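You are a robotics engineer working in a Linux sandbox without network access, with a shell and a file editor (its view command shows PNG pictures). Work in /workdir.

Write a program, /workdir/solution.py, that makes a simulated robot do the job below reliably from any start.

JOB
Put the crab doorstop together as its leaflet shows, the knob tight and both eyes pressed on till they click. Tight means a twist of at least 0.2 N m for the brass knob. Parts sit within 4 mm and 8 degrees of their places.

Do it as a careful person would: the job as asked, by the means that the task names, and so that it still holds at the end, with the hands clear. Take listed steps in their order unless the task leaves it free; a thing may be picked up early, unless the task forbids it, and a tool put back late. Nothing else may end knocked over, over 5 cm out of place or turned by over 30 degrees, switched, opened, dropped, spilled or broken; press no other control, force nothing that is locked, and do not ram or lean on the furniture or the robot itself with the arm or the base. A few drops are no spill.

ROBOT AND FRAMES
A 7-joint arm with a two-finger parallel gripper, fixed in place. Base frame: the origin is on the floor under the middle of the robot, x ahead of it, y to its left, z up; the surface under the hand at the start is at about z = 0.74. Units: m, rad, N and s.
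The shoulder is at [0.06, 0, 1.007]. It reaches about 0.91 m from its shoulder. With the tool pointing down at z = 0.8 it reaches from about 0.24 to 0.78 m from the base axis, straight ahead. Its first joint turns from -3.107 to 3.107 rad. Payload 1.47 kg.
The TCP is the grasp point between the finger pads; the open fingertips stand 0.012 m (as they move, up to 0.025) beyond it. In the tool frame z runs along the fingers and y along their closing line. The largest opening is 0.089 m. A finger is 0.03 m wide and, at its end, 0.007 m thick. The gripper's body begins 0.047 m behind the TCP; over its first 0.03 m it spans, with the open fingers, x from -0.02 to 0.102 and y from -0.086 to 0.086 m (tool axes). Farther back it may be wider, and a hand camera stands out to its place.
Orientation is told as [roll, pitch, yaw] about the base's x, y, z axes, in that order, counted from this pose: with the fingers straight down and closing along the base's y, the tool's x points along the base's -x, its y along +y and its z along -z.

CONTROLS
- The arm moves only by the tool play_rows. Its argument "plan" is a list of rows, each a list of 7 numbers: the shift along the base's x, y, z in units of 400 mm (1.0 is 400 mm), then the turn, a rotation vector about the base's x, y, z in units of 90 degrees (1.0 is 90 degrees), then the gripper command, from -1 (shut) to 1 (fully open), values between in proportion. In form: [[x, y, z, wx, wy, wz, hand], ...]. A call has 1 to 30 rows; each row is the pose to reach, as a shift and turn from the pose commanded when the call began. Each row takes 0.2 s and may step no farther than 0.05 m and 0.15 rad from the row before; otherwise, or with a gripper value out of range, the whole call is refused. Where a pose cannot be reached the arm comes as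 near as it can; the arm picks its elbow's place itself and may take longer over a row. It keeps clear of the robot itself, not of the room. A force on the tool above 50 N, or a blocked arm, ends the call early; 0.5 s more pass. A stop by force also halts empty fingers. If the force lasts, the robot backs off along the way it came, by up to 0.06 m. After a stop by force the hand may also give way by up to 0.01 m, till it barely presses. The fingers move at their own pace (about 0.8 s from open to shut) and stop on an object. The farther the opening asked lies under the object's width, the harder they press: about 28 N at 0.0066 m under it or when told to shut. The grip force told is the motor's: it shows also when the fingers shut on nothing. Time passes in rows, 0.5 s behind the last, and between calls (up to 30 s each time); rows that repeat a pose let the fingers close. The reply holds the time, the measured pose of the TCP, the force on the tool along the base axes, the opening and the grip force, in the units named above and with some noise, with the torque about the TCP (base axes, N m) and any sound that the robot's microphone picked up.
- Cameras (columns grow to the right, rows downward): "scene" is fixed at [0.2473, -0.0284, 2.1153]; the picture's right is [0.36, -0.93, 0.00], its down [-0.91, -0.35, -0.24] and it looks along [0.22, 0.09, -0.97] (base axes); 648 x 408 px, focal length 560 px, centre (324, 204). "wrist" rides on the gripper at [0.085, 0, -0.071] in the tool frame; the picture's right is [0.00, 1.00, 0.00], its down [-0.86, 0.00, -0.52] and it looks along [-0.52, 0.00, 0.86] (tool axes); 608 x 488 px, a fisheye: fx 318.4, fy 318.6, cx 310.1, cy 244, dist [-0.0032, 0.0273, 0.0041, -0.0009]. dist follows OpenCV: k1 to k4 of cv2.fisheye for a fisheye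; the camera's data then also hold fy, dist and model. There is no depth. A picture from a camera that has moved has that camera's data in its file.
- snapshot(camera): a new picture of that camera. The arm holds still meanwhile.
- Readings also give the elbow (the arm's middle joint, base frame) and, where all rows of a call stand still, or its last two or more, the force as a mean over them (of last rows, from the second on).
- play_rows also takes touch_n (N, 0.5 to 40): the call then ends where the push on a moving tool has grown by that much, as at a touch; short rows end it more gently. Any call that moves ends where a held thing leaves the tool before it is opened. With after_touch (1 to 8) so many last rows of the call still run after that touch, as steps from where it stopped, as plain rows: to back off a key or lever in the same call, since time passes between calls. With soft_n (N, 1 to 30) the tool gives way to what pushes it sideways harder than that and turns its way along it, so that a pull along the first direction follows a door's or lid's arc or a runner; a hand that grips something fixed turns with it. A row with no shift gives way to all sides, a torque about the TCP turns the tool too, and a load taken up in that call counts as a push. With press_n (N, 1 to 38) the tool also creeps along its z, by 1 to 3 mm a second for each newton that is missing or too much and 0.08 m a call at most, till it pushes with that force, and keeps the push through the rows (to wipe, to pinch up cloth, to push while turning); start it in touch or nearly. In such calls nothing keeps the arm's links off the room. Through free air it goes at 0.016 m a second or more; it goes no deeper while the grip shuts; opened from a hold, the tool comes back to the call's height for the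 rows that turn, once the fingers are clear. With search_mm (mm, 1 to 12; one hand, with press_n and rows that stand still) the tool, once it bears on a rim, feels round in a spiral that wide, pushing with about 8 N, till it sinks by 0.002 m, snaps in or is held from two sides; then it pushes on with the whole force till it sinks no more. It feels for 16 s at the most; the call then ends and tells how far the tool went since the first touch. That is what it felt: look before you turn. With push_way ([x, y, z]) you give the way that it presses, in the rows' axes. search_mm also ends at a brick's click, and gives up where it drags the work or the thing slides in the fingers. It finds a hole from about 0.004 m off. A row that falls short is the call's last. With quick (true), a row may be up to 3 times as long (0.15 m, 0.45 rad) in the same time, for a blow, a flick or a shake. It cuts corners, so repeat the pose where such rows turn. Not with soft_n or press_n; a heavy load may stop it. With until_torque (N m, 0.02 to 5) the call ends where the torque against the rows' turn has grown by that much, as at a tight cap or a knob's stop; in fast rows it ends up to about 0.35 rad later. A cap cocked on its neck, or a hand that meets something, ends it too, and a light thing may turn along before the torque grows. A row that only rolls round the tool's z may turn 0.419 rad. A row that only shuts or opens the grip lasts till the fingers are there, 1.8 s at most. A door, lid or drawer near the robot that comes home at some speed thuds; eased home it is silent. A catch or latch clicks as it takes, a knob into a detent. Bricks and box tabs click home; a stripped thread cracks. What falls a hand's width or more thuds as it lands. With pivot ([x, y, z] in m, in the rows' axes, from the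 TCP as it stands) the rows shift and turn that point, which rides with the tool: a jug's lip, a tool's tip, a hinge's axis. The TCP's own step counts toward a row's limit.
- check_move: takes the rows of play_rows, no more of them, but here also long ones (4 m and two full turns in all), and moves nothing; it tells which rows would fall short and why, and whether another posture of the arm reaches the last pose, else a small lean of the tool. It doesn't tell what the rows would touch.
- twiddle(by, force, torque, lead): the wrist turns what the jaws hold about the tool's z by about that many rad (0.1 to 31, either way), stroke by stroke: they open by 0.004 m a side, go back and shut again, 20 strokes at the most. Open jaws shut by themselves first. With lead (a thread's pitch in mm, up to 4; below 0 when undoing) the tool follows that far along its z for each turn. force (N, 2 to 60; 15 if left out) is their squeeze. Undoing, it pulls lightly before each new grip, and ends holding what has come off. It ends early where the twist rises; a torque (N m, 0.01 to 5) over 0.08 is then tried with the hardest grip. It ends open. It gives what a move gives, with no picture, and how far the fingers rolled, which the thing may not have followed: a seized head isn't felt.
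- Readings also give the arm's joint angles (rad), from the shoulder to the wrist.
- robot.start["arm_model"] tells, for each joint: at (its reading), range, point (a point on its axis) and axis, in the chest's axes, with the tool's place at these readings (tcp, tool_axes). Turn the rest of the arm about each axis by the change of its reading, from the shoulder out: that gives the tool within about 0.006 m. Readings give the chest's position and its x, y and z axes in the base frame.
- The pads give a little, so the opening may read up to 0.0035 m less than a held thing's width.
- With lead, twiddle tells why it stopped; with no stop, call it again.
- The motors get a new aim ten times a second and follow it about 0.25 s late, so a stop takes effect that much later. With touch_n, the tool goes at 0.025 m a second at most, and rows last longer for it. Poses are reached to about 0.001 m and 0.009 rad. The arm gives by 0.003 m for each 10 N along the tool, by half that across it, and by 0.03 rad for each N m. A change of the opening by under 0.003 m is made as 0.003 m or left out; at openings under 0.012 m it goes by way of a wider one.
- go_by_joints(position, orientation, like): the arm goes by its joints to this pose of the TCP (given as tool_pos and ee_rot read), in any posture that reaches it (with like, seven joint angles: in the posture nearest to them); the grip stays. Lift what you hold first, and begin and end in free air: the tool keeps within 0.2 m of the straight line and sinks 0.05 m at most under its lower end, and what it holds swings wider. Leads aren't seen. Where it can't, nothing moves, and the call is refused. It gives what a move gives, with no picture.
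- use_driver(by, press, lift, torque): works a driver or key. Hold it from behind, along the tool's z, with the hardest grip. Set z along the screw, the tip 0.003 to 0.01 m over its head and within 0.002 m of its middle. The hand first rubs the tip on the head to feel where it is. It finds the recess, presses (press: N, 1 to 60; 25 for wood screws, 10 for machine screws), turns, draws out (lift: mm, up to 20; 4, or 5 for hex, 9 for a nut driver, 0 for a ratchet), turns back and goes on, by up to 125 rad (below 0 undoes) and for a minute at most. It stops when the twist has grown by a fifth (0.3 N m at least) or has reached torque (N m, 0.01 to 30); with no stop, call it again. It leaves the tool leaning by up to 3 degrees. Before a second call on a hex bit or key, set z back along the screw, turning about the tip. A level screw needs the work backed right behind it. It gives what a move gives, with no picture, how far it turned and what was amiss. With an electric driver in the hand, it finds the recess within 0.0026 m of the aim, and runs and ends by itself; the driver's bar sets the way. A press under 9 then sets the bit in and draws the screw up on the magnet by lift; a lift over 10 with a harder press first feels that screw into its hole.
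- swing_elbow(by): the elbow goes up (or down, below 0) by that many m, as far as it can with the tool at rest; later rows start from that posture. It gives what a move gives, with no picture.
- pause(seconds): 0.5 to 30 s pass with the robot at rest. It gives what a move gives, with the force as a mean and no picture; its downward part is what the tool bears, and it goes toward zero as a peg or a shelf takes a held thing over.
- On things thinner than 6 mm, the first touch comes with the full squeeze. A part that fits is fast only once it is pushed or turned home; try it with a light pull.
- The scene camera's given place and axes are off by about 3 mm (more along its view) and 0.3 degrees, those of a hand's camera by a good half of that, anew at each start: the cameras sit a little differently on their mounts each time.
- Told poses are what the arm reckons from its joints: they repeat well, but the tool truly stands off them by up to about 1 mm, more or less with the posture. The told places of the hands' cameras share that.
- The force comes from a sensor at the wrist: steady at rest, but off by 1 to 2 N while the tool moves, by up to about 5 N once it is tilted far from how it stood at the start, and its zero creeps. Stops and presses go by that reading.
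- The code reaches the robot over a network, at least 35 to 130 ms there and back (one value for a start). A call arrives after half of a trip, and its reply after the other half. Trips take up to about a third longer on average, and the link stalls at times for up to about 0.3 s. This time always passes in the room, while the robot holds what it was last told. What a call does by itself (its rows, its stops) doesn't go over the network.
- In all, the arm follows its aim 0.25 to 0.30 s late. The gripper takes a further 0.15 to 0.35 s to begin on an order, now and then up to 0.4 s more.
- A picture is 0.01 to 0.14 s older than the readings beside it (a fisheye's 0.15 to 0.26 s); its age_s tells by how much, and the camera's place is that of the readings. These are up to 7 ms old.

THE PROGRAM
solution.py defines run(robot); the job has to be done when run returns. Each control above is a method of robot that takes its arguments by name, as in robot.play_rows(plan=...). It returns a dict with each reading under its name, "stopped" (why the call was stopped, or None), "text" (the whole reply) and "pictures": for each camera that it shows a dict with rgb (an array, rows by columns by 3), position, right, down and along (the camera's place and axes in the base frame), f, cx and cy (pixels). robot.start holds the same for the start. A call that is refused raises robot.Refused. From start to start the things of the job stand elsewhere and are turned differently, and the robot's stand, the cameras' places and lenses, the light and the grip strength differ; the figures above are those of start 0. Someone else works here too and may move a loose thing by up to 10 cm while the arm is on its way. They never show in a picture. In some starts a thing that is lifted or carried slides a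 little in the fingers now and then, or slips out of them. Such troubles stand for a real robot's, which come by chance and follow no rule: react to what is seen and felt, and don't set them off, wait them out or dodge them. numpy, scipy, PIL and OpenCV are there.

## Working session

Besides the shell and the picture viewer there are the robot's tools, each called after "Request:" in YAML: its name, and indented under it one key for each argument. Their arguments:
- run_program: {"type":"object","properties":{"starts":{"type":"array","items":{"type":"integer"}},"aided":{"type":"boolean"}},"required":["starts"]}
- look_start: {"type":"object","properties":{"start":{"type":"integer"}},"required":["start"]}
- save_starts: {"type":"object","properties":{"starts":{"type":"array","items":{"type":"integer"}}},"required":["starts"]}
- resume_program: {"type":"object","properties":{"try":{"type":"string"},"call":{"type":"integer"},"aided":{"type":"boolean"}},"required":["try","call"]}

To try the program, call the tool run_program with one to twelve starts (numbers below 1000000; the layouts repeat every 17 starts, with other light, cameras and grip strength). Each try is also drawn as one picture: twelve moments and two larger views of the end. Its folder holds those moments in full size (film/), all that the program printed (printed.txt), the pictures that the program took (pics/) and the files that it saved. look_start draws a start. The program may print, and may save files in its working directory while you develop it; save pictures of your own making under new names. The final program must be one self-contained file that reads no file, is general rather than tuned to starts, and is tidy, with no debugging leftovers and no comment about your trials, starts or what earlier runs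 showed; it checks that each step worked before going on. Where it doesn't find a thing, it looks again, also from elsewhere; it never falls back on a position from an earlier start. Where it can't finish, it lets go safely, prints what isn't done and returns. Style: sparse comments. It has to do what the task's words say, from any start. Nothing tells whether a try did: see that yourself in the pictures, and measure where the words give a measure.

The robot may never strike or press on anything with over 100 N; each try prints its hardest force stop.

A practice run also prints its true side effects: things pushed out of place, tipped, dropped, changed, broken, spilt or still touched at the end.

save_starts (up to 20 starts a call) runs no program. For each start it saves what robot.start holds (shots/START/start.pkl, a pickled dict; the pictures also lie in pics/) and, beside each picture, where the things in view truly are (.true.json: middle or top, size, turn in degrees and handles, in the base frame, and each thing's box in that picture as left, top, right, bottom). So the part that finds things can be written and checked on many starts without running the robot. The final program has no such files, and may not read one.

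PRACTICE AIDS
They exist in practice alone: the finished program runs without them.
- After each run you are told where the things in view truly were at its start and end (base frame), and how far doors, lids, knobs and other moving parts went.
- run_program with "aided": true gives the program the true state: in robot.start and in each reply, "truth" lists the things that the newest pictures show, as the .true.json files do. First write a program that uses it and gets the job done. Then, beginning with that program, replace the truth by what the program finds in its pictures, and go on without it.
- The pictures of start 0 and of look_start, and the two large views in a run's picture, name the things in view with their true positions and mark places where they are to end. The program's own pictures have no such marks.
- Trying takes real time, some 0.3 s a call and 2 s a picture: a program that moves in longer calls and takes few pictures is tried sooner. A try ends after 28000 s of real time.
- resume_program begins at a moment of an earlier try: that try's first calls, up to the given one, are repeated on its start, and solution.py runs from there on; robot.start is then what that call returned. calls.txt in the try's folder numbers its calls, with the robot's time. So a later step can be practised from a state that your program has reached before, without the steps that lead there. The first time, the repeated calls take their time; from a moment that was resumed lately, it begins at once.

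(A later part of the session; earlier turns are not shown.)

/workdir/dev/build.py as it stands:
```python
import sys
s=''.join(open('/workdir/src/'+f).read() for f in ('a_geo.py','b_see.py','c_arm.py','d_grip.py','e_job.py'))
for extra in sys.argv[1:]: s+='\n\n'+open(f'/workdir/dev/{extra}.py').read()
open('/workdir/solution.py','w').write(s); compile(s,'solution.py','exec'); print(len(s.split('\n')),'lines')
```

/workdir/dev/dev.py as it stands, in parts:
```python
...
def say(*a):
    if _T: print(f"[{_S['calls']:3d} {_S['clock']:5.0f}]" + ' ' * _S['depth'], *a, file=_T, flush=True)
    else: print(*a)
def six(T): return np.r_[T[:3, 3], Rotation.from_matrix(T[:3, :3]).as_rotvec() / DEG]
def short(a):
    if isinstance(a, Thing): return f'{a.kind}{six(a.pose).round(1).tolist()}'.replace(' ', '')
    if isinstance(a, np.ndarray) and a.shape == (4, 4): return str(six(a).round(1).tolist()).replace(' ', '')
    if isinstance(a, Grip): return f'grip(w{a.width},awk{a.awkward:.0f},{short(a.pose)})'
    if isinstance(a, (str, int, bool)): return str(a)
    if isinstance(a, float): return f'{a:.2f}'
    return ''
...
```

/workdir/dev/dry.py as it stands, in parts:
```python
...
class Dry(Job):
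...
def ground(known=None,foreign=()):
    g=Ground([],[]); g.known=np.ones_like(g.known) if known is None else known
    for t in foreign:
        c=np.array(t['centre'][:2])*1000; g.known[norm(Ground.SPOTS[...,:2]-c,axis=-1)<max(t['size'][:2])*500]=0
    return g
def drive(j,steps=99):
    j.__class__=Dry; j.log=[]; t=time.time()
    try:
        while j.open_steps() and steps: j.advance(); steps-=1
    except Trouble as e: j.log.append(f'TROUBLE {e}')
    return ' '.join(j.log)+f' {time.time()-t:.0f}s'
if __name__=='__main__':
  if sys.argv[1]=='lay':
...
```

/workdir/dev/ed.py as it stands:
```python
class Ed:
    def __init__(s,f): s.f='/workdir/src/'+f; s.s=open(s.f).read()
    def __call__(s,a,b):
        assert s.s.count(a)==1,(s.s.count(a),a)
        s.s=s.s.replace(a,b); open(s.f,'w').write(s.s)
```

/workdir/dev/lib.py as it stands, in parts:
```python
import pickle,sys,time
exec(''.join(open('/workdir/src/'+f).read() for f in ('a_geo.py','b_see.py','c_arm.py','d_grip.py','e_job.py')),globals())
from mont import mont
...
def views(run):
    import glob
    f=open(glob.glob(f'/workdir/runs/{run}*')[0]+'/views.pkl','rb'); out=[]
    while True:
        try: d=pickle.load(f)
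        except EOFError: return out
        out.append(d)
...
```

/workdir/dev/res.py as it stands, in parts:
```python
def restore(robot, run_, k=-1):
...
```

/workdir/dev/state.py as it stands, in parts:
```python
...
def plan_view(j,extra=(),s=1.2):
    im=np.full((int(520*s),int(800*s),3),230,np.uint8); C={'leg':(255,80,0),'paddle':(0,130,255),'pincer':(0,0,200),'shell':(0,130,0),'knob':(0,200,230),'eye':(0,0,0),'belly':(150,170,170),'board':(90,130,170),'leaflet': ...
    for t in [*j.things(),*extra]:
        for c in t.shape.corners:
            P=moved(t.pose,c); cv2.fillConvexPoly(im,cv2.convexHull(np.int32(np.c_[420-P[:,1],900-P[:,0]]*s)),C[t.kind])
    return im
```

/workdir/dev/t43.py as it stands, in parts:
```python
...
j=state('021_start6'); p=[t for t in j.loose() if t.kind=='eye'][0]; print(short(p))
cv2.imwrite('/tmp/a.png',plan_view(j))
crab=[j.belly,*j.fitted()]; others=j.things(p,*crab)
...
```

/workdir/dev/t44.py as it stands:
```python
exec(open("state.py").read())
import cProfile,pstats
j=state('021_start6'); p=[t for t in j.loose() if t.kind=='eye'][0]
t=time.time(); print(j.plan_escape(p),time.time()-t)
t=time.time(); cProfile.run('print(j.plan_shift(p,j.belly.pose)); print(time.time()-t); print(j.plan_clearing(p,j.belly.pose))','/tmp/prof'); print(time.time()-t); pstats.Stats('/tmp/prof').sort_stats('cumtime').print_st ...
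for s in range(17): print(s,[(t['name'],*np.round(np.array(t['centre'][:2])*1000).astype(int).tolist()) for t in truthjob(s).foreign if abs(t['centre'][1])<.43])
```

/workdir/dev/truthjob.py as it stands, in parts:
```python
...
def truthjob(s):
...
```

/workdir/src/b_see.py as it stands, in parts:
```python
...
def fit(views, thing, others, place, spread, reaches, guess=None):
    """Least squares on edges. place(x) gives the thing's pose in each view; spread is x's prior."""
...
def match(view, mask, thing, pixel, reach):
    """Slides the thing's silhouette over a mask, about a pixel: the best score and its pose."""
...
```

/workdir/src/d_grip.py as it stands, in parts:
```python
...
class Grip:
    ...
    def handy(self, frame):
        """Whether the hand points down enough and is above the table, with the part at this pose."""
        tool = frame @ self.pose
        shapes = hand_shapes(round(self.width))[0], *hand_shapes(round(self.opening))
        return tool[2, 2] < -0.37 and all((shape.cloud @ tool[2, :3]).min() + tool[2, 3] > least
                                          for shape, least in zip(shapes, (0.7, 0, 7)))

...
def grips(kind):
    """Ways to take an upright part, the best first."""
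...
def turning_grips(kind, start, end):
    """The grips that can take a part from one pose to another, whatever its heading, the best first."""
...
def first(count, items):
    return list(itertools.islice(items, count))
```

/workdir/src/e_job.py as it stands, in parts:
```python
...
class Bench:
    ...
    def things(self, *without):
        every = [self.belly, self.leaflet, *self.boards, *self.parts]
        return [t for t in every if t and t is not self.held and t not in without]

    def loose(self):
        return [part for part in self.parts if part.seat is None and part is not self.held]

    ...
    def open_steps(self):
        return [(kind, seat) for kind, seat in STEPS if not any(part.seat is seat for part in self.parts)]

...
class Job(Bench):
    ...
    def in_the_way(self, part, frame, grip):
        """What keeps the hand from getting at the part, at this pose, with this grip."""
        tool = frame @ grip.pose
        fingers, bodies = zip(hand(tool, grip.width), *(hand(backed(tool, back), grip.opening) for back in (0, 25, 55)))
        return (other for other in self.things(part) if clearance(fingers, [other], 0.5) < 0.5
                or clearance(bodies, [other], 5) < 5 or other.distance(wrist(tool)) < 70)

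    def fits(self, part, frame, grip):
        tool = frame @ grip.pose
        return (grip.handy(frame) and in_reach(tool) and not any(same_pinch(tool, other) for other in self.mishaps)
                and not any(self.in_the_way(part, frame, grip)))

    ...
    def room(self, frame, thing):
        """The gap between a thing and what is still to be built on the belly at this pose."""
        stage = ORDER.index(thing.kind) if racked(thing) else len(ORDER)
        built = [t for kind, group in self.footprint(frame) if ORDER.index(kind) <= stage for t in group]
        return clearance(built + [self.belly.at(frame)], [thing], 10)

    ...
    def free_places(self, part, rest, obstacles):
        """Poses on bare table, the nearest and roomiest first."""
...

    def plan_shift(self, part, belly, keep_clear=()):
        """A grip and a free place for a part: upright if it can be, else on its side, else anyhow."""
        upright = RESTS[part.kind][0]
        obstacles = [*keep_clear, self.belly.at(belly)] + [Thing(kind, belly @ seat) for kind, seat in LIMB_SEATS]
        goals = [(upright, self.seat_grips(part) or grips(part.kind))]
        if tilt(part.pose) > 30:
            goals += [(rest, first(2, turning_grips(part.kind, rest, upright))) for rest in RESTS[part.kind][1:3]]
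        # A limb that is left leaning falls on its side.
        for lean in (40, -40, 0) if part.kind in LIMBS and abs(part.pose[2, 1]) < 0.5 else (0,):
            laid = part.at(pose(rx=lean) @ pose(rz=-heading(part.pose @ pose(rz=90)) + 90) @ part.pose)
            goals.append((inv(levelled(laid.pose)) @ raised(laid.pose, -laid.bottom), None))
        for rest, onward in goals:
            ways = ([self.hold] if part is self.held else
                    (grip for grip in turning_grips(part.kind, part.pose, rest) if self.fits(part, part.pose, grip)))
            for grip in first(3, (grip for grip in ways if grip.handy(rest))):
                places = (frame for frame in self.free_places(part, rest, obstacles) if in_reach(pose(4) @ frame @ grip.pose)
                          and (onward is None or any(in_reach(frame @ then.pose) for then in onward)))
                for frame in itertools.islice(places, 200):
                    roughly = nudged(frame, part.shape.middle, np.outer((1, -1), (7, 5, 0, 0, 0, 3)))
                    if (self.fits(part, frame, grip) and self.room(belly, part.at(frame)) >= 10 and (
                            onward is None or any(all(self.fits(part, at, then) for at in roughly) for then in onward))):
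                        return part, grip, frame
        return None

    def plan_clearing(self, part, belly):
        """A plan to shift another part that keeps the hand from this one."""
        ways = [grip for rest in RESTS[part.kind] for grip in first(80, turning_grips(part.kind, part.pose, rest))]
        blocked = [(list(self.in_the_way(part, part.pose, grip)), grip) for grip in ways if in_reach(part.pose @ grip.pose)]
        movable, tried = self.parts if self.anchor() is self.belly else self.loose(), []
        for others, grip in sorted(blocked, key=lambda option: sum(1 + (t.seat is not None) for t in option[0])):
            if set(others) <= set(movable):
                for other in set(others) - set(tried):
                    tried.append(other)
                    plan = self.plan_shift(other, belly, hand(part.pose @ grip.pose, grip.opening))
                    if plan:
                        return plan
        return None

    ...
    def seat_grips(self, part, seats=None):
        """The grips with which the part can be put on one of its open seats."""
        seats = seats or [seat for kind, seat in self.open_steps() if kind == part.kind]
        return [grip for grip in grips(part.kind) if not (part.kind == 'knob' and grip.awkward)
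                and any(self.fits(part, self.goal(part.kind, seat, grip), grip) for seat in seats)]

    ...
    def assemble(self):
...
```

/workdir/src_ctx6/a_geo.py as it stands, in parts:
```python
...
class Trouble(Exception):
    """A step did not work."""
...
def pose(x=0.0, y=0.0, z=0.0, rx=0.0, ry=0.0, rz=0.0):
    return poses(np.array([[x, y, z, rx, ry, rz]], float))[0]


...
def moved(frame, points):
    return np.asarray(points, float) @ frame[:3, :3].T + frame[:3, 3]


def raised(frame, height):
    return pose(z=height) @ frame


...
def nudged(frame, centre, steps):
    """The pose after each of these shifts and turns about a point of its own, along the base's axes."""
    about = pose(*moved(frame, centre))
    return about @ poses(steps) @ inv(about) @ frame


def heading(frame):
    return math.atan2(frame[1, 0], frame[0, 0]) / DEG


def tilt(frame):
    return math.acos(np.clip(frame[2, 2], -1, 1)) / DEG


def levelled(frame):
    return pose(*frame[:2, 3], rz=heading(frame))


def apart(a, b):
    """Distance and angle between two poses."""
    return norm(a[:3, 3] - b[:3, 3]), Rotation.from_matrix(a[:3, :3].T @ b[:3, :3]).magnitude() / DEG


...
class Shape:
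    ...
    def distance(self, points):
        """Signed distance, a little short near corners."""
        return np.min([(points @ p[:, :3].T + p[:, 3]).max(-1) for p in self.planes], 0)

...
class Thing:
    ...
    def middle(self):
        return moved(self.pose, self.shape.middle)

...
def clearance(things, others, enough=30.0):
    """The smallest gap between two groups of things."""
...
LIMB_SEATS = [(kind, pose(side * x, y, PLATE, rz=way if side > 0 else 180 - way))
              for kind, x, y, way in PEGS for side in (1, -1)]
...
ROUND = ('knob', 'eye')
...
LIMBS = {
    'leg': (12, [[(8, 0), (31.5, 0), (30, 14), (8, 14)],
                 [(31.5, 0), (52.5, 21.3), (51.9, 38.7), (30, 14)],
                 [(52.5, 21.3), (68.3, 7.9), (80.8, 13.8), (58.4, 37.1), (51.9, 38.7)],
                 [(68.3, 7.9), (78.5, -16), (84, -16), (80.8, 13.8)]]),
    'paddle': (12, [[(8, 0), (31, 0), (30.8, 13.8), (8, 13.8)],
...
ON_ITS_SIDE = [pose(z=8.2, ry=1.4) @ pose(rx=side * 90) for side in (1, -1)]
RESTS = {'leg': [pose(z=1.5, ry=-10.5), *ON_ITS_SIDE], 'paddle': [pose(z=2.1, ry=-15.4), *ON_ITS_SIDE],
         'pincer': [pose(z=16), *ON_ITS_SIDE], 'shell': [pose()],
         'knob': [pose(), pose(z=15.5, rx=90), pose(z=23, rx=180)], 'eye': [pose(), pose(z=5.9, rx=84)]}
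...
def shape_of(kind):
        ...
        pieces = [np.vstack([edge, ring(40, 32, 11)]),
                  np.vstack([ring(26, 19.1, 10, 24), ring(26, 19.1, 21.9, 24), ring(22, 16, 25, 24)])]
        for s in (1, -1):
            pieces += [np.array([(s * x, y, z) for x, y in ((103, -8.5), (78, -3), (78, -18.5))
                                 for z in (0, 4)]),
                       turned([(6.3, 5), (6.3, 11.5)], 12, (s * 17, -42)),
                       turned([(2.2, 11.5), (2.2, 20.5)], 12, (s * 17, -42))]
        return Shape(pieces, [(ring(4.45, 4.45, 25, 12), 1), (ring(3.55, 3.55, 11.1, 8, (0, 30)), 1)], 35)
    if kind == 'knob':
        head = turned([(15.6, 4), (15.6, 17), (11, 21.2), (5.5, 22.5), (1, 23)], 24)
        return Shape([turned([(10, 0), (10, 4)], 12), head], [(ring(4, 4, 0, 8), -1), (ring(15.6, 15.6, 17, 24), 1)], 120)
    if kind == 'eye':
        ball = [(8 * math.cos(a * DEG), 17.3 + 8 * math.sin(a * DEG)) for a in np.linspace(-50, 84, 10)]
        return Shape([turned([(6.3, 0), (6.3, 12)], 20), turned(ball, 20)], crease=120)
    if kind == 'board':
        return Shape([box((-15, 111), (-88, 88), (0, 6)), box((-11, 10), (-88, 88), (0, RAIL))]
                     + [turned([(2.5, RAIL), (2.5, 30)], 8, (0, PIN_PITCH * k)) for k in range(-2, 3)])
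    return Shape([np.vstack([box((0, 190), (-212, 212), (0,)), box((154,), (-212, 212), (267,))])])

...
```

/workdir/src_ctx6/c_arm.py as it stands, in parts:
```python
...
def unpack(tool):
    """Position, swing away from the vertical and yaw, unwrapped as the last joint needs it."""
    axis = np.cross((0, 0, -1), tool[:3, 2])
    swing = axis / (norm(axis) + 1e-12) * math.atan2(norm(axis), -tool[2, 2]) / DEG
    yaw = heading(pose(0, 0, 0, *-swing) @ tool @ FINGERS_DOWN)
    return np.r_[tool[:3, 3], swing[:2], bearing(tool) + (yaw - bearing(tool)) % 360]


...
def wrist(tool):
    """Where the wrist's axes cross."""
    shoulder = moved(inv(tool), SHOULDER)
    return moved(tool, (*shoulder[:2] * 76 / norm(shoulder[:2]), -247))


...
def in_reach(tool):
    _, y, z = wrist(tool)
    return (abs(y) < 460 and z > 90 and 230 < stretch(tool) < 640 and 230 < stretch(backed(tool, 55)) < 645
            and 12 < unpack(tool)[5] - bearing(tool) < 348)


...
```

```bash
cd /workdir/dev; python - <<'E'
exec(open('ed.py').read())
rep=Ed('a_geo.py')
rep("return np.min([(points @ p[:, :3].T + p[:, 3]).max(-1) for p in self.planes], 0)","""points = np.insert(points, 3, 1, axis=-1).T
        return np.min([(planes @ points).max(0) for planes in self.planes], 0)""")
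rep=Ed('e_job.py')
rep("""        return (other for other in self.things(part) if clearance(fingers, [other], 0.5) < 0.5
""","""        others = sorted(self.things(part), key=lambda other: norm(other.middle - tool[:3, 3]))
        return (other for other in others if clearance(fingers, [other], 0.5) < 0.5
""")
E
python t44.py | grep -v "^$" | cut -c1-150 | head -5
cat > t45.py <<'E'
exec(open("state.py").read())
import copy,collections
from multiprocessing import Pool
def case(seed):
    rng=np.random.default_rng(seed); s=seed%17; j=truthjob(s); j.ground=ground(None,j.foreign)
    kind=['eye','knob','leg','paddle','pincer','leg','eye'][seed%7]
    n={'eye':12+rng.integers(2),'knob':11,'leg':rng.integers(6),'paddle':6+rng.integers(2),'pincer':8+rng.integers(2)}[kind]
    log=drive(j,n)
    if 'TROUBLE' in log: return seed,kind,'PRE '+log[-60:]
    p=[t for t in j.loose() if t.kind==kind][0]; a=p.middle[:2]; b=j.belly.middle[:2]
    for _ in range(500):
        c=a+(b-a)*rng.uniform(0,1)+rng.normal(size=2)*45
        rest=RESTS[kind][rng.integers(len(RESTS[kind]))]; f=pose(rz=rng.uniform(0,360))@rest
        p.pose=pose(*(c-moved(f,p.shape.middle)[:2]))@f
        if clearance([p],j.things(p))>0: break
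    near=min(j.things(p),key=lambda t:clearance([p],[t],60)); desc=f'{p.middle[:2].round().tolist()} t{tilt(p.pose):.0f} near {near.kind} {clearance([p],[near],60):.0f}'
    old=Dry.slide_crab
    def slide(self,shift):
        if norm(shift)>0 and hasattr(self,'esc'): self.log.append(f'ESC{shift}'); raise Trouble('escape')
        old(self,shift)
    pe=Job.plan_escape
    def esc(self,part):
        r=pe(self,part)
        if r: raise Trouble(f'escape {[x.tolist() for x in r]}')
        return r
    Dry.plan_escape=esc
    log=drive(j,1 if kind!='leg' else 6-n)
    return seed,kind,desc+' :: '+(log[log.index('TROUBLE'):] if 'TROUBLE' in log else f'ok {log.count("[")} '+log.split()[-1])
if __name__=='__main__':
    with Pool(2) as P:
        for r in P.imap_unordered(case,range(int(sys.argv[1]),int(sys.argv[2]))): print(*r,flush=True)
E
export OMP_NUM_THREADS=1; timeout 560 python t45.py 0 210 > /tmp/mc.txt; wc -l /tmp/mc.txt; grep -v ":: ok" /tmp/mc.txt | cut -c1-150
```

```text
[array([ 20, -90]), array([-20, 100])] 0.7434289455413818
None
8.614542722702026
None
9.497597455978394
0 /tmp/mc.txt
```

```bash
cd /workdir/dev; pkill -f t45.py; python - <<'E'
s=open('t45.py').read()
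s=s[:s.index("if __name__=='__main__':")]+"for seed in range(int(sys.argv[1]),int(sys.argv[2])): print(*case(seed),flush=True)\n"
open('t45.py','w').write(s)
E
export OMP_NUM_THREADS=1 OPENBLAS_NUM_THREADS=1; time timeout 100 python t45.py 0 3 2>&1 | tail
```

```text
0 eye [773.0, -286.0] t84 near belly 60 :: ok 1 1s
1 knob [794.0, -84.0] t180 near leaflet 12 :: TROUBLE no way was found to get at the brass knob 42s
2 leg [590.0, 191.0] t90 near board 17 :: ok 2 2s
real	0m56.072s
user	0m55.125s
sys	0m0.934s
```

```bash
cd /workdir/dev; export OMP_NUM_THREADS=1 OPENBLAS_NUM_THREADS=1; timeout 560 python t45.py 3 120 > /tmp/mc1.txt 2>&1 & timeout 560 python t45.py 120 240 > /tmp/mc2.txt 2>&1; wait; cat /tmp/mc1.txt /tmp/mc2.txt > /tmp/mc.txt; wc -l /tmp/mc.txt; grep -v ":: ok" /tmp/mc.txt | cut -c1-150
```

```text
148 /tmp/mc.txt
7 eye [702.0, -52.0] t0 near leg 4 :: TROUBLE escape [[-20, -80], [10, 170]] 13s
28 eye [740.0, -73.0] t0 near leg 5 :: TROUBLE escape [[0, 90]] 12s
43 knob [711.0, -221.0] t180 near belly 60 :: TROUBLE no way was found to get at the brass knob 45s
50 knob [693.0, -91.0] t180 near leg 5 :: TROUBLE escape [[0, 70]] 9s
57 knob [692.0, -159.0] t180 near board 13 :: TROUBLE no way was found to get at the brass knob 40s
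64 knob [677.0, -68.0] t180 near leg 2 :: TROUBLE no way was found to get at the brass knob 42s
120 knob [754.0, -71.0] t0 near leg 3 :: TROUBLE escape [[-90, 10]] 8s
134 knob [646.0, 32.0] t180 near belly 3 :: TROUBLE no way was found to get at the brass knob 44s
141 knob [724.0, -176.0] t180 near eye 3 :: TROUBLE no way was found to get at the brass knob 49s
146 eye [708.0, -82.0] t0 near leg 7 :: TROUBLE escape [[0, 80]] 14s
178 paddle [634.0, 49.0] t90 near belly 23 :: TROUBLE no way was found to get at the swimming paddle 2s
183 knob [633.0, -67.0] t180 near leg 16 :: TROUBLE no way was found to get at the brass knob 42s
190 knob [775.0, 64.0] t90 near paddle 0 :: TROUBLE there is no way to move the brass knob 4s
```

```bash
cd /workdir/dev; export OMP_NUM_THREADS=1 OPENBLAS_NUM_THREADS=1; sed -i "s/(log\[log.index('TROUBLE'):\] if 'TROUBLE' in log/(log[log.index('TROUBLE'):]+(log[:420] if len(sys.argv)>3 else '') if 'TROUBLE' in log/" t45.py; python t45.py 43 44 v & python t45.py 178 179 v; wait
```

```text
178 paddle [634.0, 49.0] t90 near belly 23 :: TROUBLE no way was found to get at the swimming paddle 2s[paddle t90->90 to(579,60,-91) w14 a21 hand1/1] [paddle t90->15 to(606,24,179) w40.5 a36 hand61/40] [paddle t15->15 to(606,24,179) w12 a0 hand15/15] [paddle t15->15 to(606,24,179) w12 a0 hand15/15] [paddle t15->15 to(606,24,179) w12 a0 hand15/15] [paddle t15->15 to(606,24,179) w12 a0 hand15/15] [paddle t15->15 to(606,24,179) w12 a0 hand15/15] [paddle t15->15 to(606,24,179) w12 a0 hand15/15] [paddle t15->15 to(606,24,
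43 knob [711.0, -221.0] t180 near belly 60 :: TROUBLE no way was found to get at the brass knob 41s[knob t180->180 to(716,-216,-89) w31 a9 hand0/0] [knob t180->180 to(716,-216,-89) w31 a9 hand0/0] [knob t180->180 to(716,-216,-89) w31 a9 hand0/0] [knob t180->180 to(716,-216,-89) w31 a9 hand0/0] [knob t180->180 to(716,-216,-89) w31 a9 hand0/0] [knob t180->180 to(716,-216,-89) w31 a9 hand0/0] [knob t180->180 to(716,-216,-89) w31 a9 hand0/0] [knob t180->180 to(716,-216,-89) w31 a9 hand0/0] [knob t180->180 to(716,-216,
```

```bash
cd /workdir/dev; export OMP_NUM_THREADS=1 OPENBLAS_NUM_THREADS=1; cat > t46.py <<'E'
s=open('t45.py').read(); s=s[:s.index("for seed in range")].replace("    return seed,kind,desc","    global J,PP; J,PP=j,p\n    return seed,kind,desc"); exec(s)
K=RESTS['knob']
for a,b in ((2,1),(1,0),(2,0)):
    G=first(2000,turning_grips('knob',K[a],K[b])); print(a,b,len(G),[(g.width,round(g.awkward),round(180-tilt(K[a]@g.pose)),round(180-tilt(K[b]@g.pose))) for g in G[:5]])
case(178); j=J; print(short(j.belly),[(k,six(s)[:2]) for k,s in j.open_steps()][:2]); 
for k,seat in j.open_steps()[:2]:
  if k=='paddle':
    for g in grips('paddle'): f=j.belly.pose@seat; print(g.awkward,g.handy(f),in_reach(f@g.pose),[t.kind for t in j.in_the_way(PP,f,g)],'|',j.fits(PP,PP.pose,g))
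cv2.imwrite('/tmp/a.png',plan_view(j))
E
python t46.py
```

```text
2 1 3 [(31, 21, 66, 24), (31, 25, 66, 24), (31, 28, 66, 24)]
1 0 3 [(31, 21, 24, 66), (31, 25, 24, 66), (31, 28, 24, 66)]
2 0 0 []
belly[735.0,25.0,0.0,0.0,0.0,-90.0] [('paddle', array([33., 40.])), ('paddle', array([-33.,  40.]))]
0 True False [] | True
4 True False [] | True
7 True False [] | True
10 True True [] | False
8 True False [] | True
16 True False [] | True
24 True False ['leaflet'] | True
0 True False [] | True
4 True False [] | True
7 True False [] | True
10 True True [] | False
8 True False [] | True
16 True False [] | True
24 True False ['leaflet'] | True
```

```bash
cd /workdir/dev; export OMP_NUM_THREADS=1 OPENBLAS_NUM_THREADS=1; cat >> t46.py <<'E'
g=grips('paddle')[3]; print(short(PP),g.handy(PP.pose),in_reach(PP.pose@g.pose),[t.kind for t in j.in_the_way(PP,PP.pose,g)],unpack(PP.pose@g.pose),wrist(PP.pose@g.pose))
for at in nudged(PP.pose, PP.shape.middle, np.outer((1, -1), (7, 5, 0, 0, 0, 3))): print(j.fits(PP,at,g))
print(len(j.seat_grips(PP)))
E
python t46.py | tail -4
```

```text
paddle[605.5,23.7,2.1,24.0,-0.1,177.8] True True ['belly'] [582.37  23.9   36.2    0.25  25.4  179.43] [619.71  19.66 291.88]
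True
True
1
```

```bash
cd /workdir/dev; export OMP_NUM_THREADS=1 OPENBLAS_NUM_THREADS=1; python - <<'E'
exec(open('ed.py').read())
rep=Ed('e_job.py')
s=rep.s; a=s.index('    def plan_shift'); b=s.index('    def plan_clearing')
rep(s[a:b],'''    def ways_to_lay(self, part):
        """Upright, else on its side, else anyhow; each with the grips of which one must then fit."""
        kind, upright = part.kind, RESTS[part.kind][0]
        yield upright, self.seat_grips(part) or grips(kind)
        if tilt(part.pose) > 30 and kind != 'shell':
            spun = [RESTS[kind][1] @ pose(rz=spin) for spin in range(0, 360, 30)]
            for rest in spun if kind in ROUND else ON_ITS_SIDE:
                yield rest, first(2, turning_grips(kind, rest, upright))
        # A limb that is left leaning falls on its side.
        for lean in (40, -40, 0) if kind in LIMBS and abs(part.pose[2, 1]) < 0.5 else (0,):
            laid = part.at(pose(rx=lean) @ pose(rz=90 - heading(part.pose @ pose(rz=90))) @ part.pose)
            yield inv(levelled(laid.pose)) @ raised(laid.pose, -laid.bottom), None

    def plan_shift(self, part, belly, keep_clear=()):
        """A grip and a new place for a part."""
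        def suits(frame, grip, onward):
            roughly = nudged(frame, part.shape.middle, np.outer((0, 1, -1), (7, 5, 0, 0, 0, 3)))
            return (self.fits(part, frame, grip) and self.room(belly, part.at(frame)) >= 10
                    and (onward is None or any(all(self.fits(part, at, then) for at in roughly) for then in onward)))

        obstacles = [*keep_clear, self.belly.at(belly)] + [Thing(kind, belly @ seat) for kind, seat in LIMB_SEATS]
        for rest, onward in self.ways_to_lay(part):
            ways = ([self.hold] if part is self.held else
                    (grip for grip in turning_grips(part.kind, part.pose, rest) if self.fits(part, part.pose, grip)))
            for grip in first(3, (grip for grip in ways if grip.handy(rest))):
                places = (frame for frame in self.free_places(part, rest, obstacles)
                          if max(apart(frame, part.pose)) > 15 and in_reach(pose(4) @ frame @ grip.pose)
                          and (onward is None or any(in_reach(frame @ then.pose) for then in onward)))
                for frame in itertools.islice(places, 200):
                    if suits(frame, grip, onward):
                        return part, grip, frame
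        return None

''')
E
python t45.py 43 44 v & python t45.py 178 179 v; wait;  timeout 520 python t45.py 240 400 > /tmp/mc1.txt 2>&1 & timeout 520 python t45.py 400 560 > /tmp/mc2.txt 2>&1; wait; cat /tmp/mc1.txt /tmp/mc2.txt > /tmp/mc.txt; wc -l /tmp/mc.txt; grep -v ":: ok" /tmp/mc.txt | cut -c1-150
```

```text
178 paddle [634.0, 49.0] t90 near belly 23 :: ok 2 1s
43 knob [711.0, -221.0] t180 near belly 60 :: ok 2 1s
165 /tmp/mc.txt
252 eye [772.0, -31.0] t84 near leg 2 :: TROUBLE escape [[-60, 50]] 4s
260 knob [792.0, -54.0] t0 near leg 7 :: TROUBLE escape [[10, -90], [-20, 90]] 6s
281 knob [757.0, -237.0] t180 near eye 29 :: TROUBLE no way was found to get at the brass knob 22s
307 eye [722.0, -116.0] t84 near leg 8 :: TROUBLE escape [[-20, 50]] 6s
323 knob [739.0, -145.0] t180 near leg 21 :: TROUBLE no way was found to get at the brass knob 22s
406 eye [656.0, -23.0] t0 near pincer 0 :: TROUBLE escape [[-50, -20], [50, 30]] 13s
428 knob [749.0, -98.0] t180 near leg 0 :: TROUBLE no way was found to get at the brass knob 22s
441 eye [779.0, -14.0] t84 near paddle 1 :: TROUBLE escape [[-40, -40]] 5s
442 knob [777.0, 26.0] t90 near belly 5 :: TROUBLE escape [[-40, 0]] 8s
462 eye [755.0, -48.0] t84 near leg 3 :: TROUBLE there is no way to move the eye 5s
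463 knob [596.0, -67.0] t180 near pincer 5 :: TROUBLE no way was found to get at the brass knob 22s
477 knob [737.0, -113.0] t180 near leg 2 :: TROUBLE escape [[-30, 50]] 9s
```

```bash
cd /workdir/dev; export OMP_NUM_THREADS=1 OPENBLAS_NUM_THREADS=1; (python t45.py 281 282 v; python t45.py 463 464 v) & python t45.py 323 324 v; wait; cat > t47.py <<'E'
s=open('t45.py').read(); s=s[:s.index("for seed in range")].replace("    return seed,kind,desc","    global J,PP; J,PP=j,p\n    return seed,kind,desc"); exec(s)
case(462); cv2.imwrite('/tmp/a.png',plan_view(J))
E
python t47.py
```

```text
281 knob [757.0, -237.0] t180 near eye 29 :: TROUBLE no way was found to get at the brass knob 22s[knob t180->180 to(748,-248,86) w31 a9 hand6/6] [knob t180->180 to(748,-248,56) w31 a9 hand6/6] [knob t180->180 to(748,-248,26) w31 a9 hand6/6] [knob t180->180 to(748,-248,-4) w31 a9 hand6/6] [knob t180->180 to(748,-248,-34) w31 a9 hand6/6] [knob t180->180 to(748,-248,-64) w31 a9 hand6/6] [knob t180->180 to(748,-248,-34) w31 a9 hand6/6] [knob t180->180 to(748,-248,-64) w31 a9 hand6/6] [knob t180->180 to(748,-248,-34)
323 knob [739.0, -145.0] t180 near leg 21 :: TROUBLE no way was found to get at the brass knob 22s[knob t180->180 to(748,-152,133) w31 a9 hand0/0] [knob t180->180 to(748,-152,103) w31 a9 hand0/0] [knob t180->180 to(748,-152,73) w31 a9 hand0/0] [knob t180->180 to(748,-152,43) w31 a9 hand0/0] [knob t180->180 to(748,-152,13) w31 a9 hand0/0] [knob t180->180 to(748,-152,-17) w31 a9 hand0/0] [knob t180->180 to(748,-152,-47) w31 a9 hand0/0] [knob t180->180 to(748,-152,-77) w31 a9 hand0/0] [knob t180->180 to(748,-152,-10
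463 knob [596.0, -67.0] t180 near pincer 5 :: TROUBLE no way was found to get at the brass knob 21s[knob t180->180 to(604,-104,25) w31 a9 hand0/0] [knob t180->180 to(604,-104,-5) w31 a9 hand0/0] [knob t180->180 to(604,-104,-35) w31 a9 hand0/0] [knob t180->180 to(604,-104,-65) w31 a9 hand0/0] [knob t180->180 to(604,-104,-95) w31 a9 hand0/0] [knob t180->180 to(604,-104,-125) w31 a9 hand0/0] [knob t180->180 to(604,-104,-155) w31 a9 hand0/0] [knob t180->180 to(604,-104,-125) w31 a9 hand0/0] [knob t180->180 to(604,-104
```

View /tmp/a.png

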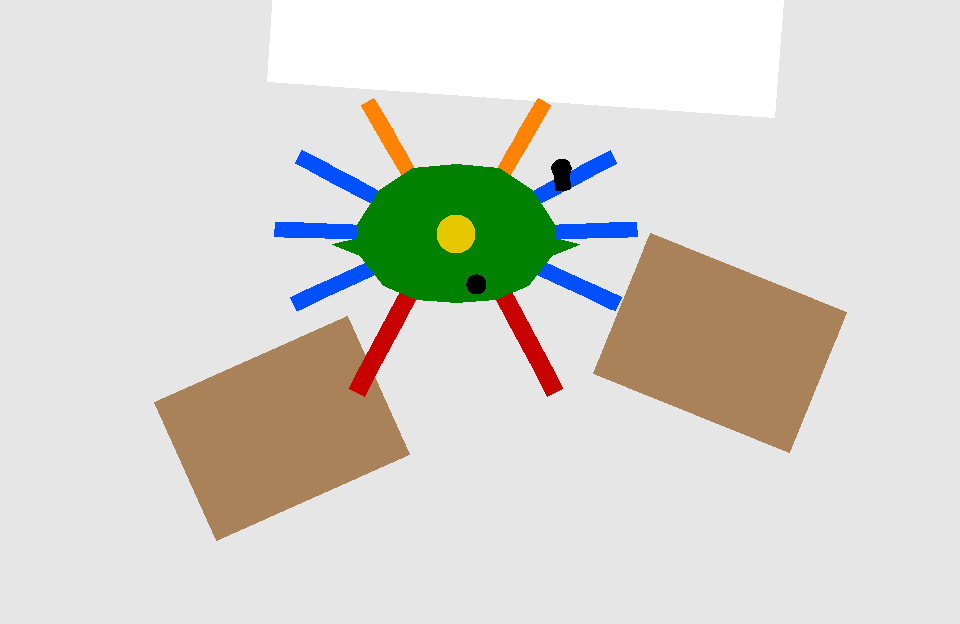

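```bash
cd /workdir/dev; export OMP_NUM_THREADS=1 OPENBLAS_NUM_THREADS=1; python - <<'E'
exec(open('ed.py').read())
rep=Ed('e_job.py')
rep('''        # A limb that is left leaning''','''            if kind == 'knob':
                yield RESTS[kind][2], first(2, turning_grips(kind, RESTS[kind][2], RESTS[kind][1]))
        # A limb that is left leaning''')
E
(python t45.py 281 282 v; python t45.py 463 464 v) & (python t45.py 323 324 v; python t45.py 428 429 v); wait; cat res.py; cat x.py; grep -n "mount eye" ../runs/021_start6/trace.txt; tail -22 ../runs/021_start6/trace.txt | cut -c1-120 | head -5; python - <<'E'
exec(open("lib.py").read())
for run in ('021_start6','021_start10','021_start3','021_start15'):
    V=views(run); print(run,len(V),[(k,V[k]['call']) for k in range(len(V)) if V[k]['held'] is None and abs(V[k]['pic']['position'][1]-0.28)<.01 and V[k]['pic']['position'][2]>1.06][:14])
E
```

```text
281 knob [757.0, -237.0] t180 near eye 29 :: ok 3 3s
323 knob [739.0, -145.0] t180 near leg 21 :: ok 3 4s
463 knob [596.0, -67.0] t180 near pincer 5 :: ok 3 4s
428 knob [749.0, -98.0] t180 near leg 0 :: ok 3 4s
def restore(robot, run_, k=-1):
    import glob
    f = open(glob.glob(f'/workdir/runs/{run_}*')[0] + '/views.pkl', 'rb'); V = []
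    try:
        while True: V.append(pickle.load(f))
    except EOFError: pass
    d = V[k]
    if 'finger_gap' not in robot.start: robot.start = robot.pause(seconds=0.5)
    j = Job(robot); j.wood, j.mount_error = d['wood'], d['err']; j.arm.opening = j.arm.gap
    for kind, T, seat in d['things']:
        t = Thing(kind, T)
        if kind == 'belly': j.belly = t
        elif kind == 'leaflet': j.leaflet = t
        elif kind == 'board': j.boards.append(t)
        else:
            j.parts.append(t)
            if seat is not None: t.seat = next(s for _, s in STEPS if np.allclose(s, seat))
    if d['held']:
        j.held = Thing(*d['held'][:2]); j.parts.append(j.held); j.in_hand = d['in_hand']; j.arm.opening = 0
        j.hold = min(grips(j.held.kind), key=lambda g: (lambda a: a[0] + a[1])(apart(inv(g.pose), j.in_hand)))
    j.ground = Ground([View(x['pic'], x['gap'], j.wood, j.mount_error) for x in V[:3]], [Thing(a, b) for a, b, c in V[6]['things'] if a != 'leaflet'])
    return j
def tr(r, name):
    return [(t['centre'], t['yaw'], t['tilt']) for t in r.get('truth', []) if t['name'] == name]
def _run(robot):
    robot.start = robot.pause(seconds=0.5); a = Arm(robot); a.opening = 0
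    grip = pose(70.9,-19.7,20.4,97.4,-120.4,-72.1); tool = raised(pose(476.5,400.5,2.1,-22.2,-2.8,-164.0) @ grip, 25)
    def hop(t, like=True):
        k = dict(like=[bearing(t) * DEG, -0.3, 0, 1.9, 0, 1.3, 0]) if like else {}
        try: a.note(robot._r.go_by_joints(position=(t[:3, 3] / 1000 + (0, 0, .74)).tolist(), orientation=Rotation.from_matrix((t @ FINGERS_DOWN)[:3, :3]).as_euler('xyz').tolist(), **k), True)
        except robot.Refused as e: say('refused', e); return False
        say(a.reading['joint angles'], apart(a.tool, t), a.gap, a.reading['clock']); return True
    a.move(raised(a.aim, 230 - a.aim[2, 3])); say(a.reading['joint angles'])
    if not hop(HOME):
        if not hop(HOME, False): pass
        a.play(between(a.aim, HOME)); say(a.reading['joint angles'], apart(a.tool, HOME)); hop(HOME)
    hop(raised(tool, 230 - tool[2, 3]))
    a.move(tool); say(a.reading['joint angles'], a.gap)
254:[451   944] mount eye [17.0,-42.0,42.8,0.0,0.0,0.0]
[560  1328]   found belly[719.2,40.9,-0.3,0.1,0.1,-92.2] leaflet[851.0,-45.8,0.0,0.0,0.0,2.5] board[647.9,-248.5,0.0,0.0
[560  1328] recover
[562  1361]  survey
[571  1372]   v103 track_crab shell[719.6,41.2,29.5,-0.0,0.0,-92.6] d [ 0.14 -0.04 -0.52 -0.   -0.   -0.17] shows [0.8  
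[571  1372]   found belly[719.2,40.8,-0.1,0.1,0.1,-92.4] leaflet[851.0,-45.8,0.0,0.0,0.0,2.5] board[647.9,-248.5,0.0,0.0
021_start6 117 [(2, 12), (12, 64), (43, 259), (50, 293), (68, 400), (80, 483), (83, 494), (86, 505), (89, 516), (92, 527), (95, 538), (98, 549), (101, 560), (104, 571)]
021_start10 200 [(2, 12), (17, 99), (29, 170), (37, 208), (63, 382), (70, 427), (77, 461), (88, 499), (103, 556)]
021_start3 402 [(2, 12), (29, 180), (40, 246), (50, 299), (58, 338), (86, 549), (113, 775), (131, 925), (161, 1161), (188, 1383), (212, 1586), (242, 1820), (269, 2040), (296, 2264)]
021_start15 108 [(2, 12), (30, 183), (42, 234), (46, 260), (61, 342), (68, 386), (74, 409), (77, 422), (80, 433), (83, 444), (86, 455), (89, 466), (92, 477), (95, 488)]
```

```bash
cd /workdir; head -5 runs/021_start6/calls.txt; cat > dev/prep.py <<'E'
# usage: prep.py run:view ... -> writes x.py and prints the call numbers
exec(open("/workdir/dev/lib.py").read())
import re
cases=[]
for a in sys.argv[1:]:
    run,k=a.split(':'); k=int(k); V=views(run)
    L=[l for l in open(f'/workdir/runs/{run}/calls.txt') if re.match(r'\s*\d+',l) and 'check_move' not in l]
    print(run,k,L[V[k]['call']-1].strip()[:80]); cases.append((run,k,V[k]['pic']['rgb'][100:110,100:110].tolist()))
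open('/workdir/dev/x.py','w').write(f'''CASES = {cases!r}
def _run(robot):
    rgb = robot.start['pictures']['wrist']['rgb'][100:110, 100:110].astype(float)
    run_, k, _ = min(CASES, key=lambda c: abs(rgb - np.array(c[2])).mean()); say('case', run_, k)
    job = restore(robot, run_, k)
    try:
        job.assemble(); print('The crab doorstop is together.')
    except (Trouble, robot.Refused) as trouble:
        print('Stopped:', trouble, [k for k, _ in job.open_steps()])
''')
E
cd dev; python prep.py 021_start6:83 021_start10:77 021_start3:58 021_start15:74; cd ..; python dev/build.py dev res x
```

```text
1 3.5 s go_by_joints
2 4.7 s pause
3 5.7 s play_rows
4 5.8 s check_move
5 7.6 s play_rows
021_start6 83 576 1064.8 s snapshot
021_start10 77 540 771.5 s snapshot
021_start3 58 400 642.8 s snapshot
021_start15 74 487 685.9 s snapshot
1919 lines
```

Request:
resume_program:
  try: "021_start6"
  call: 576

```text
start 6: the program ran to its end; ended at 2156 s after 778 calls; force stops 0; side effects: none; picture: runs/022_start6/film.png
truly, at the start (base frame, m): walking leg middle [0.603, 0.314, 0.775], turned 159.0 degrees; swimming paddle middle [0.591, 0.281, 0.769], turned 159.0 degrees; walking leg middle [0.577, 0.248, 0.775], turned 159.0 degrees; pincer middle [0.556, 0.219, 0.778], turned 159.0 degrees; walking leg middle [0.552, 0.183, 0.775], turned 159.0 degrees; walking leg middle [0.611, -0.179, 0.775], turned 179.0 degrees; pincer middle [0.6, -0.214, 0.778], turned 179.0 degrees; walking leg middle [0.609, -0.249, 0.775], turned 179.0 degrees; walking leg middle [0.608, -0.284, 0.775], turned 179.0 degrees; swimming paddle middle [0.609, -0.319, 0.769], turned 179.0 degrees; carapace middle [0.742, 0.349, 0.752], turned -92.0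 degrees; brass knob middle [0.707, -0.172, 0.751], turned -85.0 degrees; crab eye middle [0.683, -0.124, 0.752], turned -102.0 degrees; crab eye middle [0.71, -0.29, 0.752], turned -72.0 degrees; peg board middle [0.568, 0.252, 0.755], turned -111.0 degrees; crab belly middle [0.72, 0.04, 0.775], turned -90.0 degrees
truly, at the end (base frame, m): walking leg middle [0.763, 0.131, 0.769], turned 62.0 degrees; swimming paddle middle [0.792, -0.011, 0.763], turned -30.0 degrees; walking leg middle [0.723, 0.145, 0.769], turned 87.0 degrees; pincer middle [0.637, 0.096, 0.772], turned 152.0 degrees; walking leg middle [0.681, 0.134, 0.769], turned 115.0 degrees; walking leg middle [0.681, -0.054, 0.769], turned -114.0 degrees; pincer middle [0.637, -0.016, 0.772], turned -152.0 degrees; walking leg middle [0.722, -0.066, 0.769], turned -88.0 degrees; walking leg middle [0.763, -0.051, 0.769], turned -61.0 degrees; swimming paddle middle [0.792, 0.091, 0.763], turned 30.0 degrees; carapace middle [0.72, 0.04, 0.782], turned -93.0 degrees; brass knob middle [0.72, 0.04, 0.806], turned -86.0 degrees; crab eye middle [0.699, -0.071, 0.752], turned -112.0 degrees; crab eye middle [0.677, 0.025, 0.796], turned -72.0 degrees; crab belly middle [0.72, 0.04, 0.775], turned -90.0 degrees; crab leaflet middle [0.943, -0.057, 0.873], turned -88.0 degrees
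Stopped: the brass knob is caught ['knob', 'eye', 'eye']
```

Request:
resume_program:
  try: "021_start10"
  call: 540

```text
start 10: the program ran to its end; ended at 1193 s after 183 calls; force stops 0; side effects: none; picture: runs/023_start10/film.png
truly, at the start (base frame, m): walking leg middle [0.538, 0.272, 0.775], turned 173.0 degrees; swimming paddle middle [0.535, 0.237, 0.769], turned 173.0 degrees; walking leg middle [0.529, 0.202, 0.775], turned 173.0 degrees; pincer middle [0.515, 0.169, 0.778], turned 173.0 degrees; walking leg middle [0.52, 0.133, 0.775], turned 173.0 degrees; walking leg middle [0.585, -0.126, 0.775], turned 177.0 degrees; pincer middle [0.574, -0.161, 0.778], turned 177.0 degrees; walking leg middle [0.582, -0.196, 0.775], turned 177.0 degrees; walking leg middle [0.58, -0.231, 0.775], turned 177.0 degrees; swimming paddle middle [0.579, -0.266, 0.769], turned 177.0 degrees; carapace middle [0.68, 0.289, 0.752], turned -94.0 degrees; brass knob middle [0.696, -0.156, 0.751], turned -77.0 degrees; crab eye middle [0.794, -0.225, 0.752], turned -62.0 degrees; crab eye middle [0.708, -0.263, 0.752], turned -107.0 degrees; peg board middle [0.518, 0.204, 0.755], turned -97.0 degrees
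truly, at the end (base frame, m): walking leg middle [0.752, 0.131, 0.769], turned 62.0 degrees; swimming paddle middle [0.781, 0.091, 0.763], turned 30.0 degrees; walking leg middle [0.711, 0.145, 0.769], turned 88.0 degrees; pincer middle [0.627, 0.096, 0.772], turned 152.0 degrees; walking leg middle [0.67, 0.134, 0.769], turned 115.0 degrees; walking leg middle [0.668, -0.054, 0.769], turned -117.0 degrees; pincer middle [0.627, -0.017, 0.772], turned -152.0 degrees; walking leg middle [0.712, -0.066, 0.769], turned -88.0 degrees; walking leg middle [0.752, -0.051, 0.769], turned -62.0 degrees; swimming paddle middle [0.781, -0.012, 0.763], turned -30.0 degrees; carapace middle [0.709, 0.04, 0.782], turned -91.0 degrees; brass knob middle [0.709, 0.04, 0.806], turned 129.0 degrees; crab eye middle [0.667, 0.058, 0.796], turned -33.0 degrees; crab eye middle [0.666, 0.024, 0.796], turned -107.0 degrees; peg board middle [0.518, 0.203, 0.755], turned -98.0 degrees; green pane middle [0.575, 0.49, 0.795], turned 0.0 degrees
The crab doorstop is together.
```

Request:
resume_program:
  try: "021_start3"
  call: 400

```text
start 3: the program ran to its end; ended at 1488 s after 496 calls; force stops 0; side effects: none; picture: runs/024_start3/film.png
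truly, at the start (base frame, m): walking leg middle [0.524, 0.253, 0.775], turned -156.0 degrees; swimming paddle middle [0.539, 0.222, 0.769], turned -156.0 degrees; walking leg middle [0.552, 0.189, 0.775], turned -156.0 degrees; pincer middle [0.557, 0.153, 0.778], turned -156.0 degrees; walking leg middle [0.58, 0.125, 0.775], turned -156.0 degrees; walking leg middle [0.65, -0.119, 0.775], turned 158.0 degrees; pincer middle [0.628, -0.148, 0.778], turned 158.0 degrees; walking leg middle [0.624, -0.184, 0.775], turned 158.0 degrees; walking leg middle [0.61, -0.216, 0.775], turned 158.0 degrees; swimming paddle middle [0.598, -0.249, 0.769], turned 158.0 degrees; carapace middle [0.731, 0.314, 0.752], turned -91.0 degrees; brass knob middle [0.757, -0.197, 0.751], turned -88.0 degrees; crab eye middle [0.764, -0.143, 0.752], turned -121.0 degrees; crab eye middle [0.811, -0.274, 0.752], turned -75.0 degrees; peg board middle [0.614, -0.18, 0.755], turned -112.0 degrees
truly, at the end (base frame, m): walking leg middle [0.752, 0.134, 0.769], turned 65.0 degrees; swimming paddle middle [0.78, -0.012, 0.763], turned -35.0 degrees; walking leg middle [0.711, 0.148, 0.769], turned 91.0 degrees; pincer middle [0.628, 0.099, 0.772], turned 152.0 degrees; walking leg middle [0.67, 0.136, 0.769], turned 117.0 degrees; walking leg middle [0.669, -0.051, 0.769], turned -117.0 degrees; pincer middle [0.627, -0.014, 0.772], turned -152.0 degrees; walking leg middle [0.71, -0.063, 0.769], turned -90.0 degrees; walking leg middle [0.752, -0.05, 0.769], turned -64.0 degrees; swimming paddle middle [0.782, 0.093, 0.763], turned 29.0 degrees; carapace middle [0.71, 0.043, 0.782], turned -91.0 degrees; brass knob middle [0.71, 0.042, 0.806], turned -110.0 degrees; crab eye middle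 [0.667, 0.026, 0.796], turned -62.0 degrees; crab eye middle [0.667, 0.06, 0.796], turned -57.0 degrees; peg board middle [0.542, 0.185, 0.755], turned -66.0 degrees; green pane middle [0.575, 0.49, 0.795], turned 0.0 degrees
The crab doorstop is together.
```

Request:
resume_program:
  try: "021_start15"
  call: 487

```text
start 15: the program ran to its end; ended at 1140 s after 212 calls; force stops 0; side effects: none; picture: runs/025_start15/film.png
truly, at the start (base frame, m): walking leg middle [0.608, 0.345, 0.775], turned 178.0 degrees; swimming paddle middle [0.609, 0.31, 0.769], turned 178.0 degrees; walking leg middle [0.606, 0.275, 0.775], turned 178.0 degrees; pincer middle [0.596, 0.24, 0.778], turned 178.0 degrees; walking leg middle [0.604, 0.205, 0.775], turned 178.0 degrees; walking leg middle [0.631, -0.152, 0.775], turned 149.0 degrees; pincer middle [0.605, -0.177, 0.778], turned 149.0 degrees; walking leg middle [0.595, -0.212, 0.775], turned 149.0 degrees; walking leg middle [0.578, -0.242, 0.775], turned 149.0 degrees; swimming paddle middle [0.561, -0.273, 0.769], turned 149.0 degrees; carapace middle [0.745, 0.317, 0.752], turned -86.0 degrees; brass knob middle [0.627, -0.056, 0.751], turned -63.0 degrees; crab eye middle [0.808, -0.231, 0.752], turned -75.0 degrees; crab eye middle [0.768, -0.297, 0.752], turned -60.0 degrees
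truly, at the end (base frame, m): walking leg middle [0.763, 0.131, 0.769], turned 62.0 degrees; swimming paddle middle [0.791, -0.011, 0.763], turned -30.0 degrees; walking leg middle [0.723, 0.146, 0.769], turned 87.0 degrees; pincer middle [0.638, 0.097, 0.772], turned 151.0 degrees; walking leg middle [0.681, 0.134, 0.769], turned 115.0 degrees; walking leg middle [0.68, -0.054, 0.769], turned -114.0 degrees; pincer middle [0.636, -0.015, 0.772], turned -154.0 degrees; walking leg middle [0.72, -0.065, 0.769], turned -90.0 degrees; walking leg middle [0.761, -0.052, 0.769], turned -63.0 degrees; swimming paddle middle [0.792, 0.091, 0.763], turned 29.0 degrees; carapace middle [0.72, 0.04, 0.782], turned -90.0 degrees; brass knob middle [0.719, 0.04, 0.806], turned -49.0 degrees; crab eye middle [0.678, 0.057, 0.796], turned -75.0 degrees; crab eye middle [0.678, 0.023, 0.796], turned -60.0 degrees; peg board middle [0.596, 0.275, 0.755], turned -92.0 degrees; green pane middle [0.575, 0.49, 0.795], turned 0.0 degrees
The crab doorstop is together.
```

```bash
cd /workdir; grep -v "found" runs/022_start6/trace.txt | sed -E 's/ +/ /g; s/grip\((w[0-9.]+,awk[0-9]+),[^)]*\)/\1/' | cut -c1-170 | head -40; grep -E "TROUBLE" runs/02[345]_*/trace.txt | cut -c1-120
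```

```text
[ 0 0] case 021_start15 74
[ 1 1067] go_by_joints {} z 260.3 F [-0.1 0. -0.2] Tz -0.03 gap 0.0885 [-0.002, -0.288, 0.0, 2.241, 0.002, 1.189, 0.0]
[ 1 1067] recover
[ 3 1069] survey
[ 12 1082] v1 track_crab shell[717.8,41.1,31.2,0.0,-0.0,-92.6] d [-1.52 -2.18 1.21 0. 0. -3.65] shows [0.78 0.92] 200
[ 12 1082] lose eye[806.8,-231.4,-0.0,0.0,-0.0,-0.2]
[ 12 1082] lose eye[767.1,-297.7,-0.0,-0.0,-0.0,0.0]
[ 12 1082] lose knob[646.5,-68.8,15.5,40.2,102.2,102.2]
[ 12 1082] look_round 135
[ 21 1098] seek knob [740.87 -8.83 15. ] v 3 NONE None
[ 21 1098] look_round 135
[ 31 1117] seek knob [742.15 39.33 15. ] v 6 knob[719.7,40.7,61.9,1.7,1.1,65.3] [1.91 0.87 0.71 0.46]
[ 31 1117] look_round 135
[ 41 1142] seek eye [781.5 -24.47 15. ] v 9 NONE None
[ 41 1142] look_round 135
[ 51 1166] seek eye [698.26 -81.96 15. ] v 12 eye[707.1,-70.5,7.5,19.4,-20.8,-92.3] [25.45 0.71 0.94 0.62]
[ 51 1166] look_round 135
[ 61 1190] seek eye [698.69 -64.51 15. ] v 15 NONE None
[ 61 1190] look_round 135
[ 71 1214] seek eye [ 716.95 -102.55 15. ] v 18 NONE None
[ 71 1214] look_round 135
[ 81 1233] seek eye [688.01 -21.39 15. ] v 21 NONE None
[ 81 1233] look_round 135
[ 91 1256] seek eye [689.41 65.34 15. ] v 24 NONE None
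[105 1281] go_by_joints {} z 259.8 F [-0.2 0. 0.1] Tz -0.03 gap 0.0885 [-0.009, -0.283, 0.009, 2.238, 0.0, 1.192, 0.0]
[111 1287] pick knob[719.7,40.7,61.9,1.7,1.1,65.3] w31,awk0
[114 1292] v33 grasp knob[720.6,40.6,61.8,1.7,1.1,65.2] d [ 0.3 -0.87 -0.13 -0.03 -0. -0.09] shows [0.85 0.86] 52
[116 1296] play_rows {'touch_n': 6} z 88.7 F [-0.2 -0.2 0.2] Tz -0.04 gap 0.0429 
[117 1298] shut on 30.9
[118 1299] play_rows {'touch_n': 5} z 88.7 F [-1.4 0.4 0.2] Tz 0.01 gap 0.0309 stopped in row 3: touch
[119 1300] play_rows {'touch_n': 8} z 88.7 F [-4.4 0.2 0.2] Tz 0.03 gap 0.0309 
[121 1302] TROUBLE the brass knob is caught
[121 1302] recover
[123 1305] play_rows {'touch_n': 8} z 150.3 F [-0.2 0.1 0.1] Tz -0.03 gap 0.0432 
[124 1307] survey
[129 1317] go_by_joints {} z 259.7 F [-0.3 0.1 0.5] Tz -0.04 gap 0.0885 [-0.002, -0.286, 0.003, 2.241, -0.003, 1.187, 0.005]
[135 1324] v35 track_crab shell[717.7,41.4,31.4,0.0,-0.0,-92.7] d [-0.28 -0.14 1.42 0. -0. -0.1 ] shows [0.82 0.97] 171
[135 1324] lose eye[707.1,-70.5,7.5,19.4,-20.8,-92.3]
[135 1324] look_round 135
[144 1340] seek eye [698.02 -81.96 15. ] v 37 eye[702.0,-70.9,6.6,5.7,-7.4,-104.4] [8.09 0.69 0.83 0.65]
runs/024_start3/trace.txt:[203   968]   TROUBLE the pincer is not seated
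runs/024_start3/trace.txt:[316  1308]  TROUBLE the eye is not where it was
runs/024_start3/trace.txt:[342  1357]  TROUBLE the eye is not where it was
runs/025_start15/trace.txt:[103  1028]  TROUBLE the eye is caught
```

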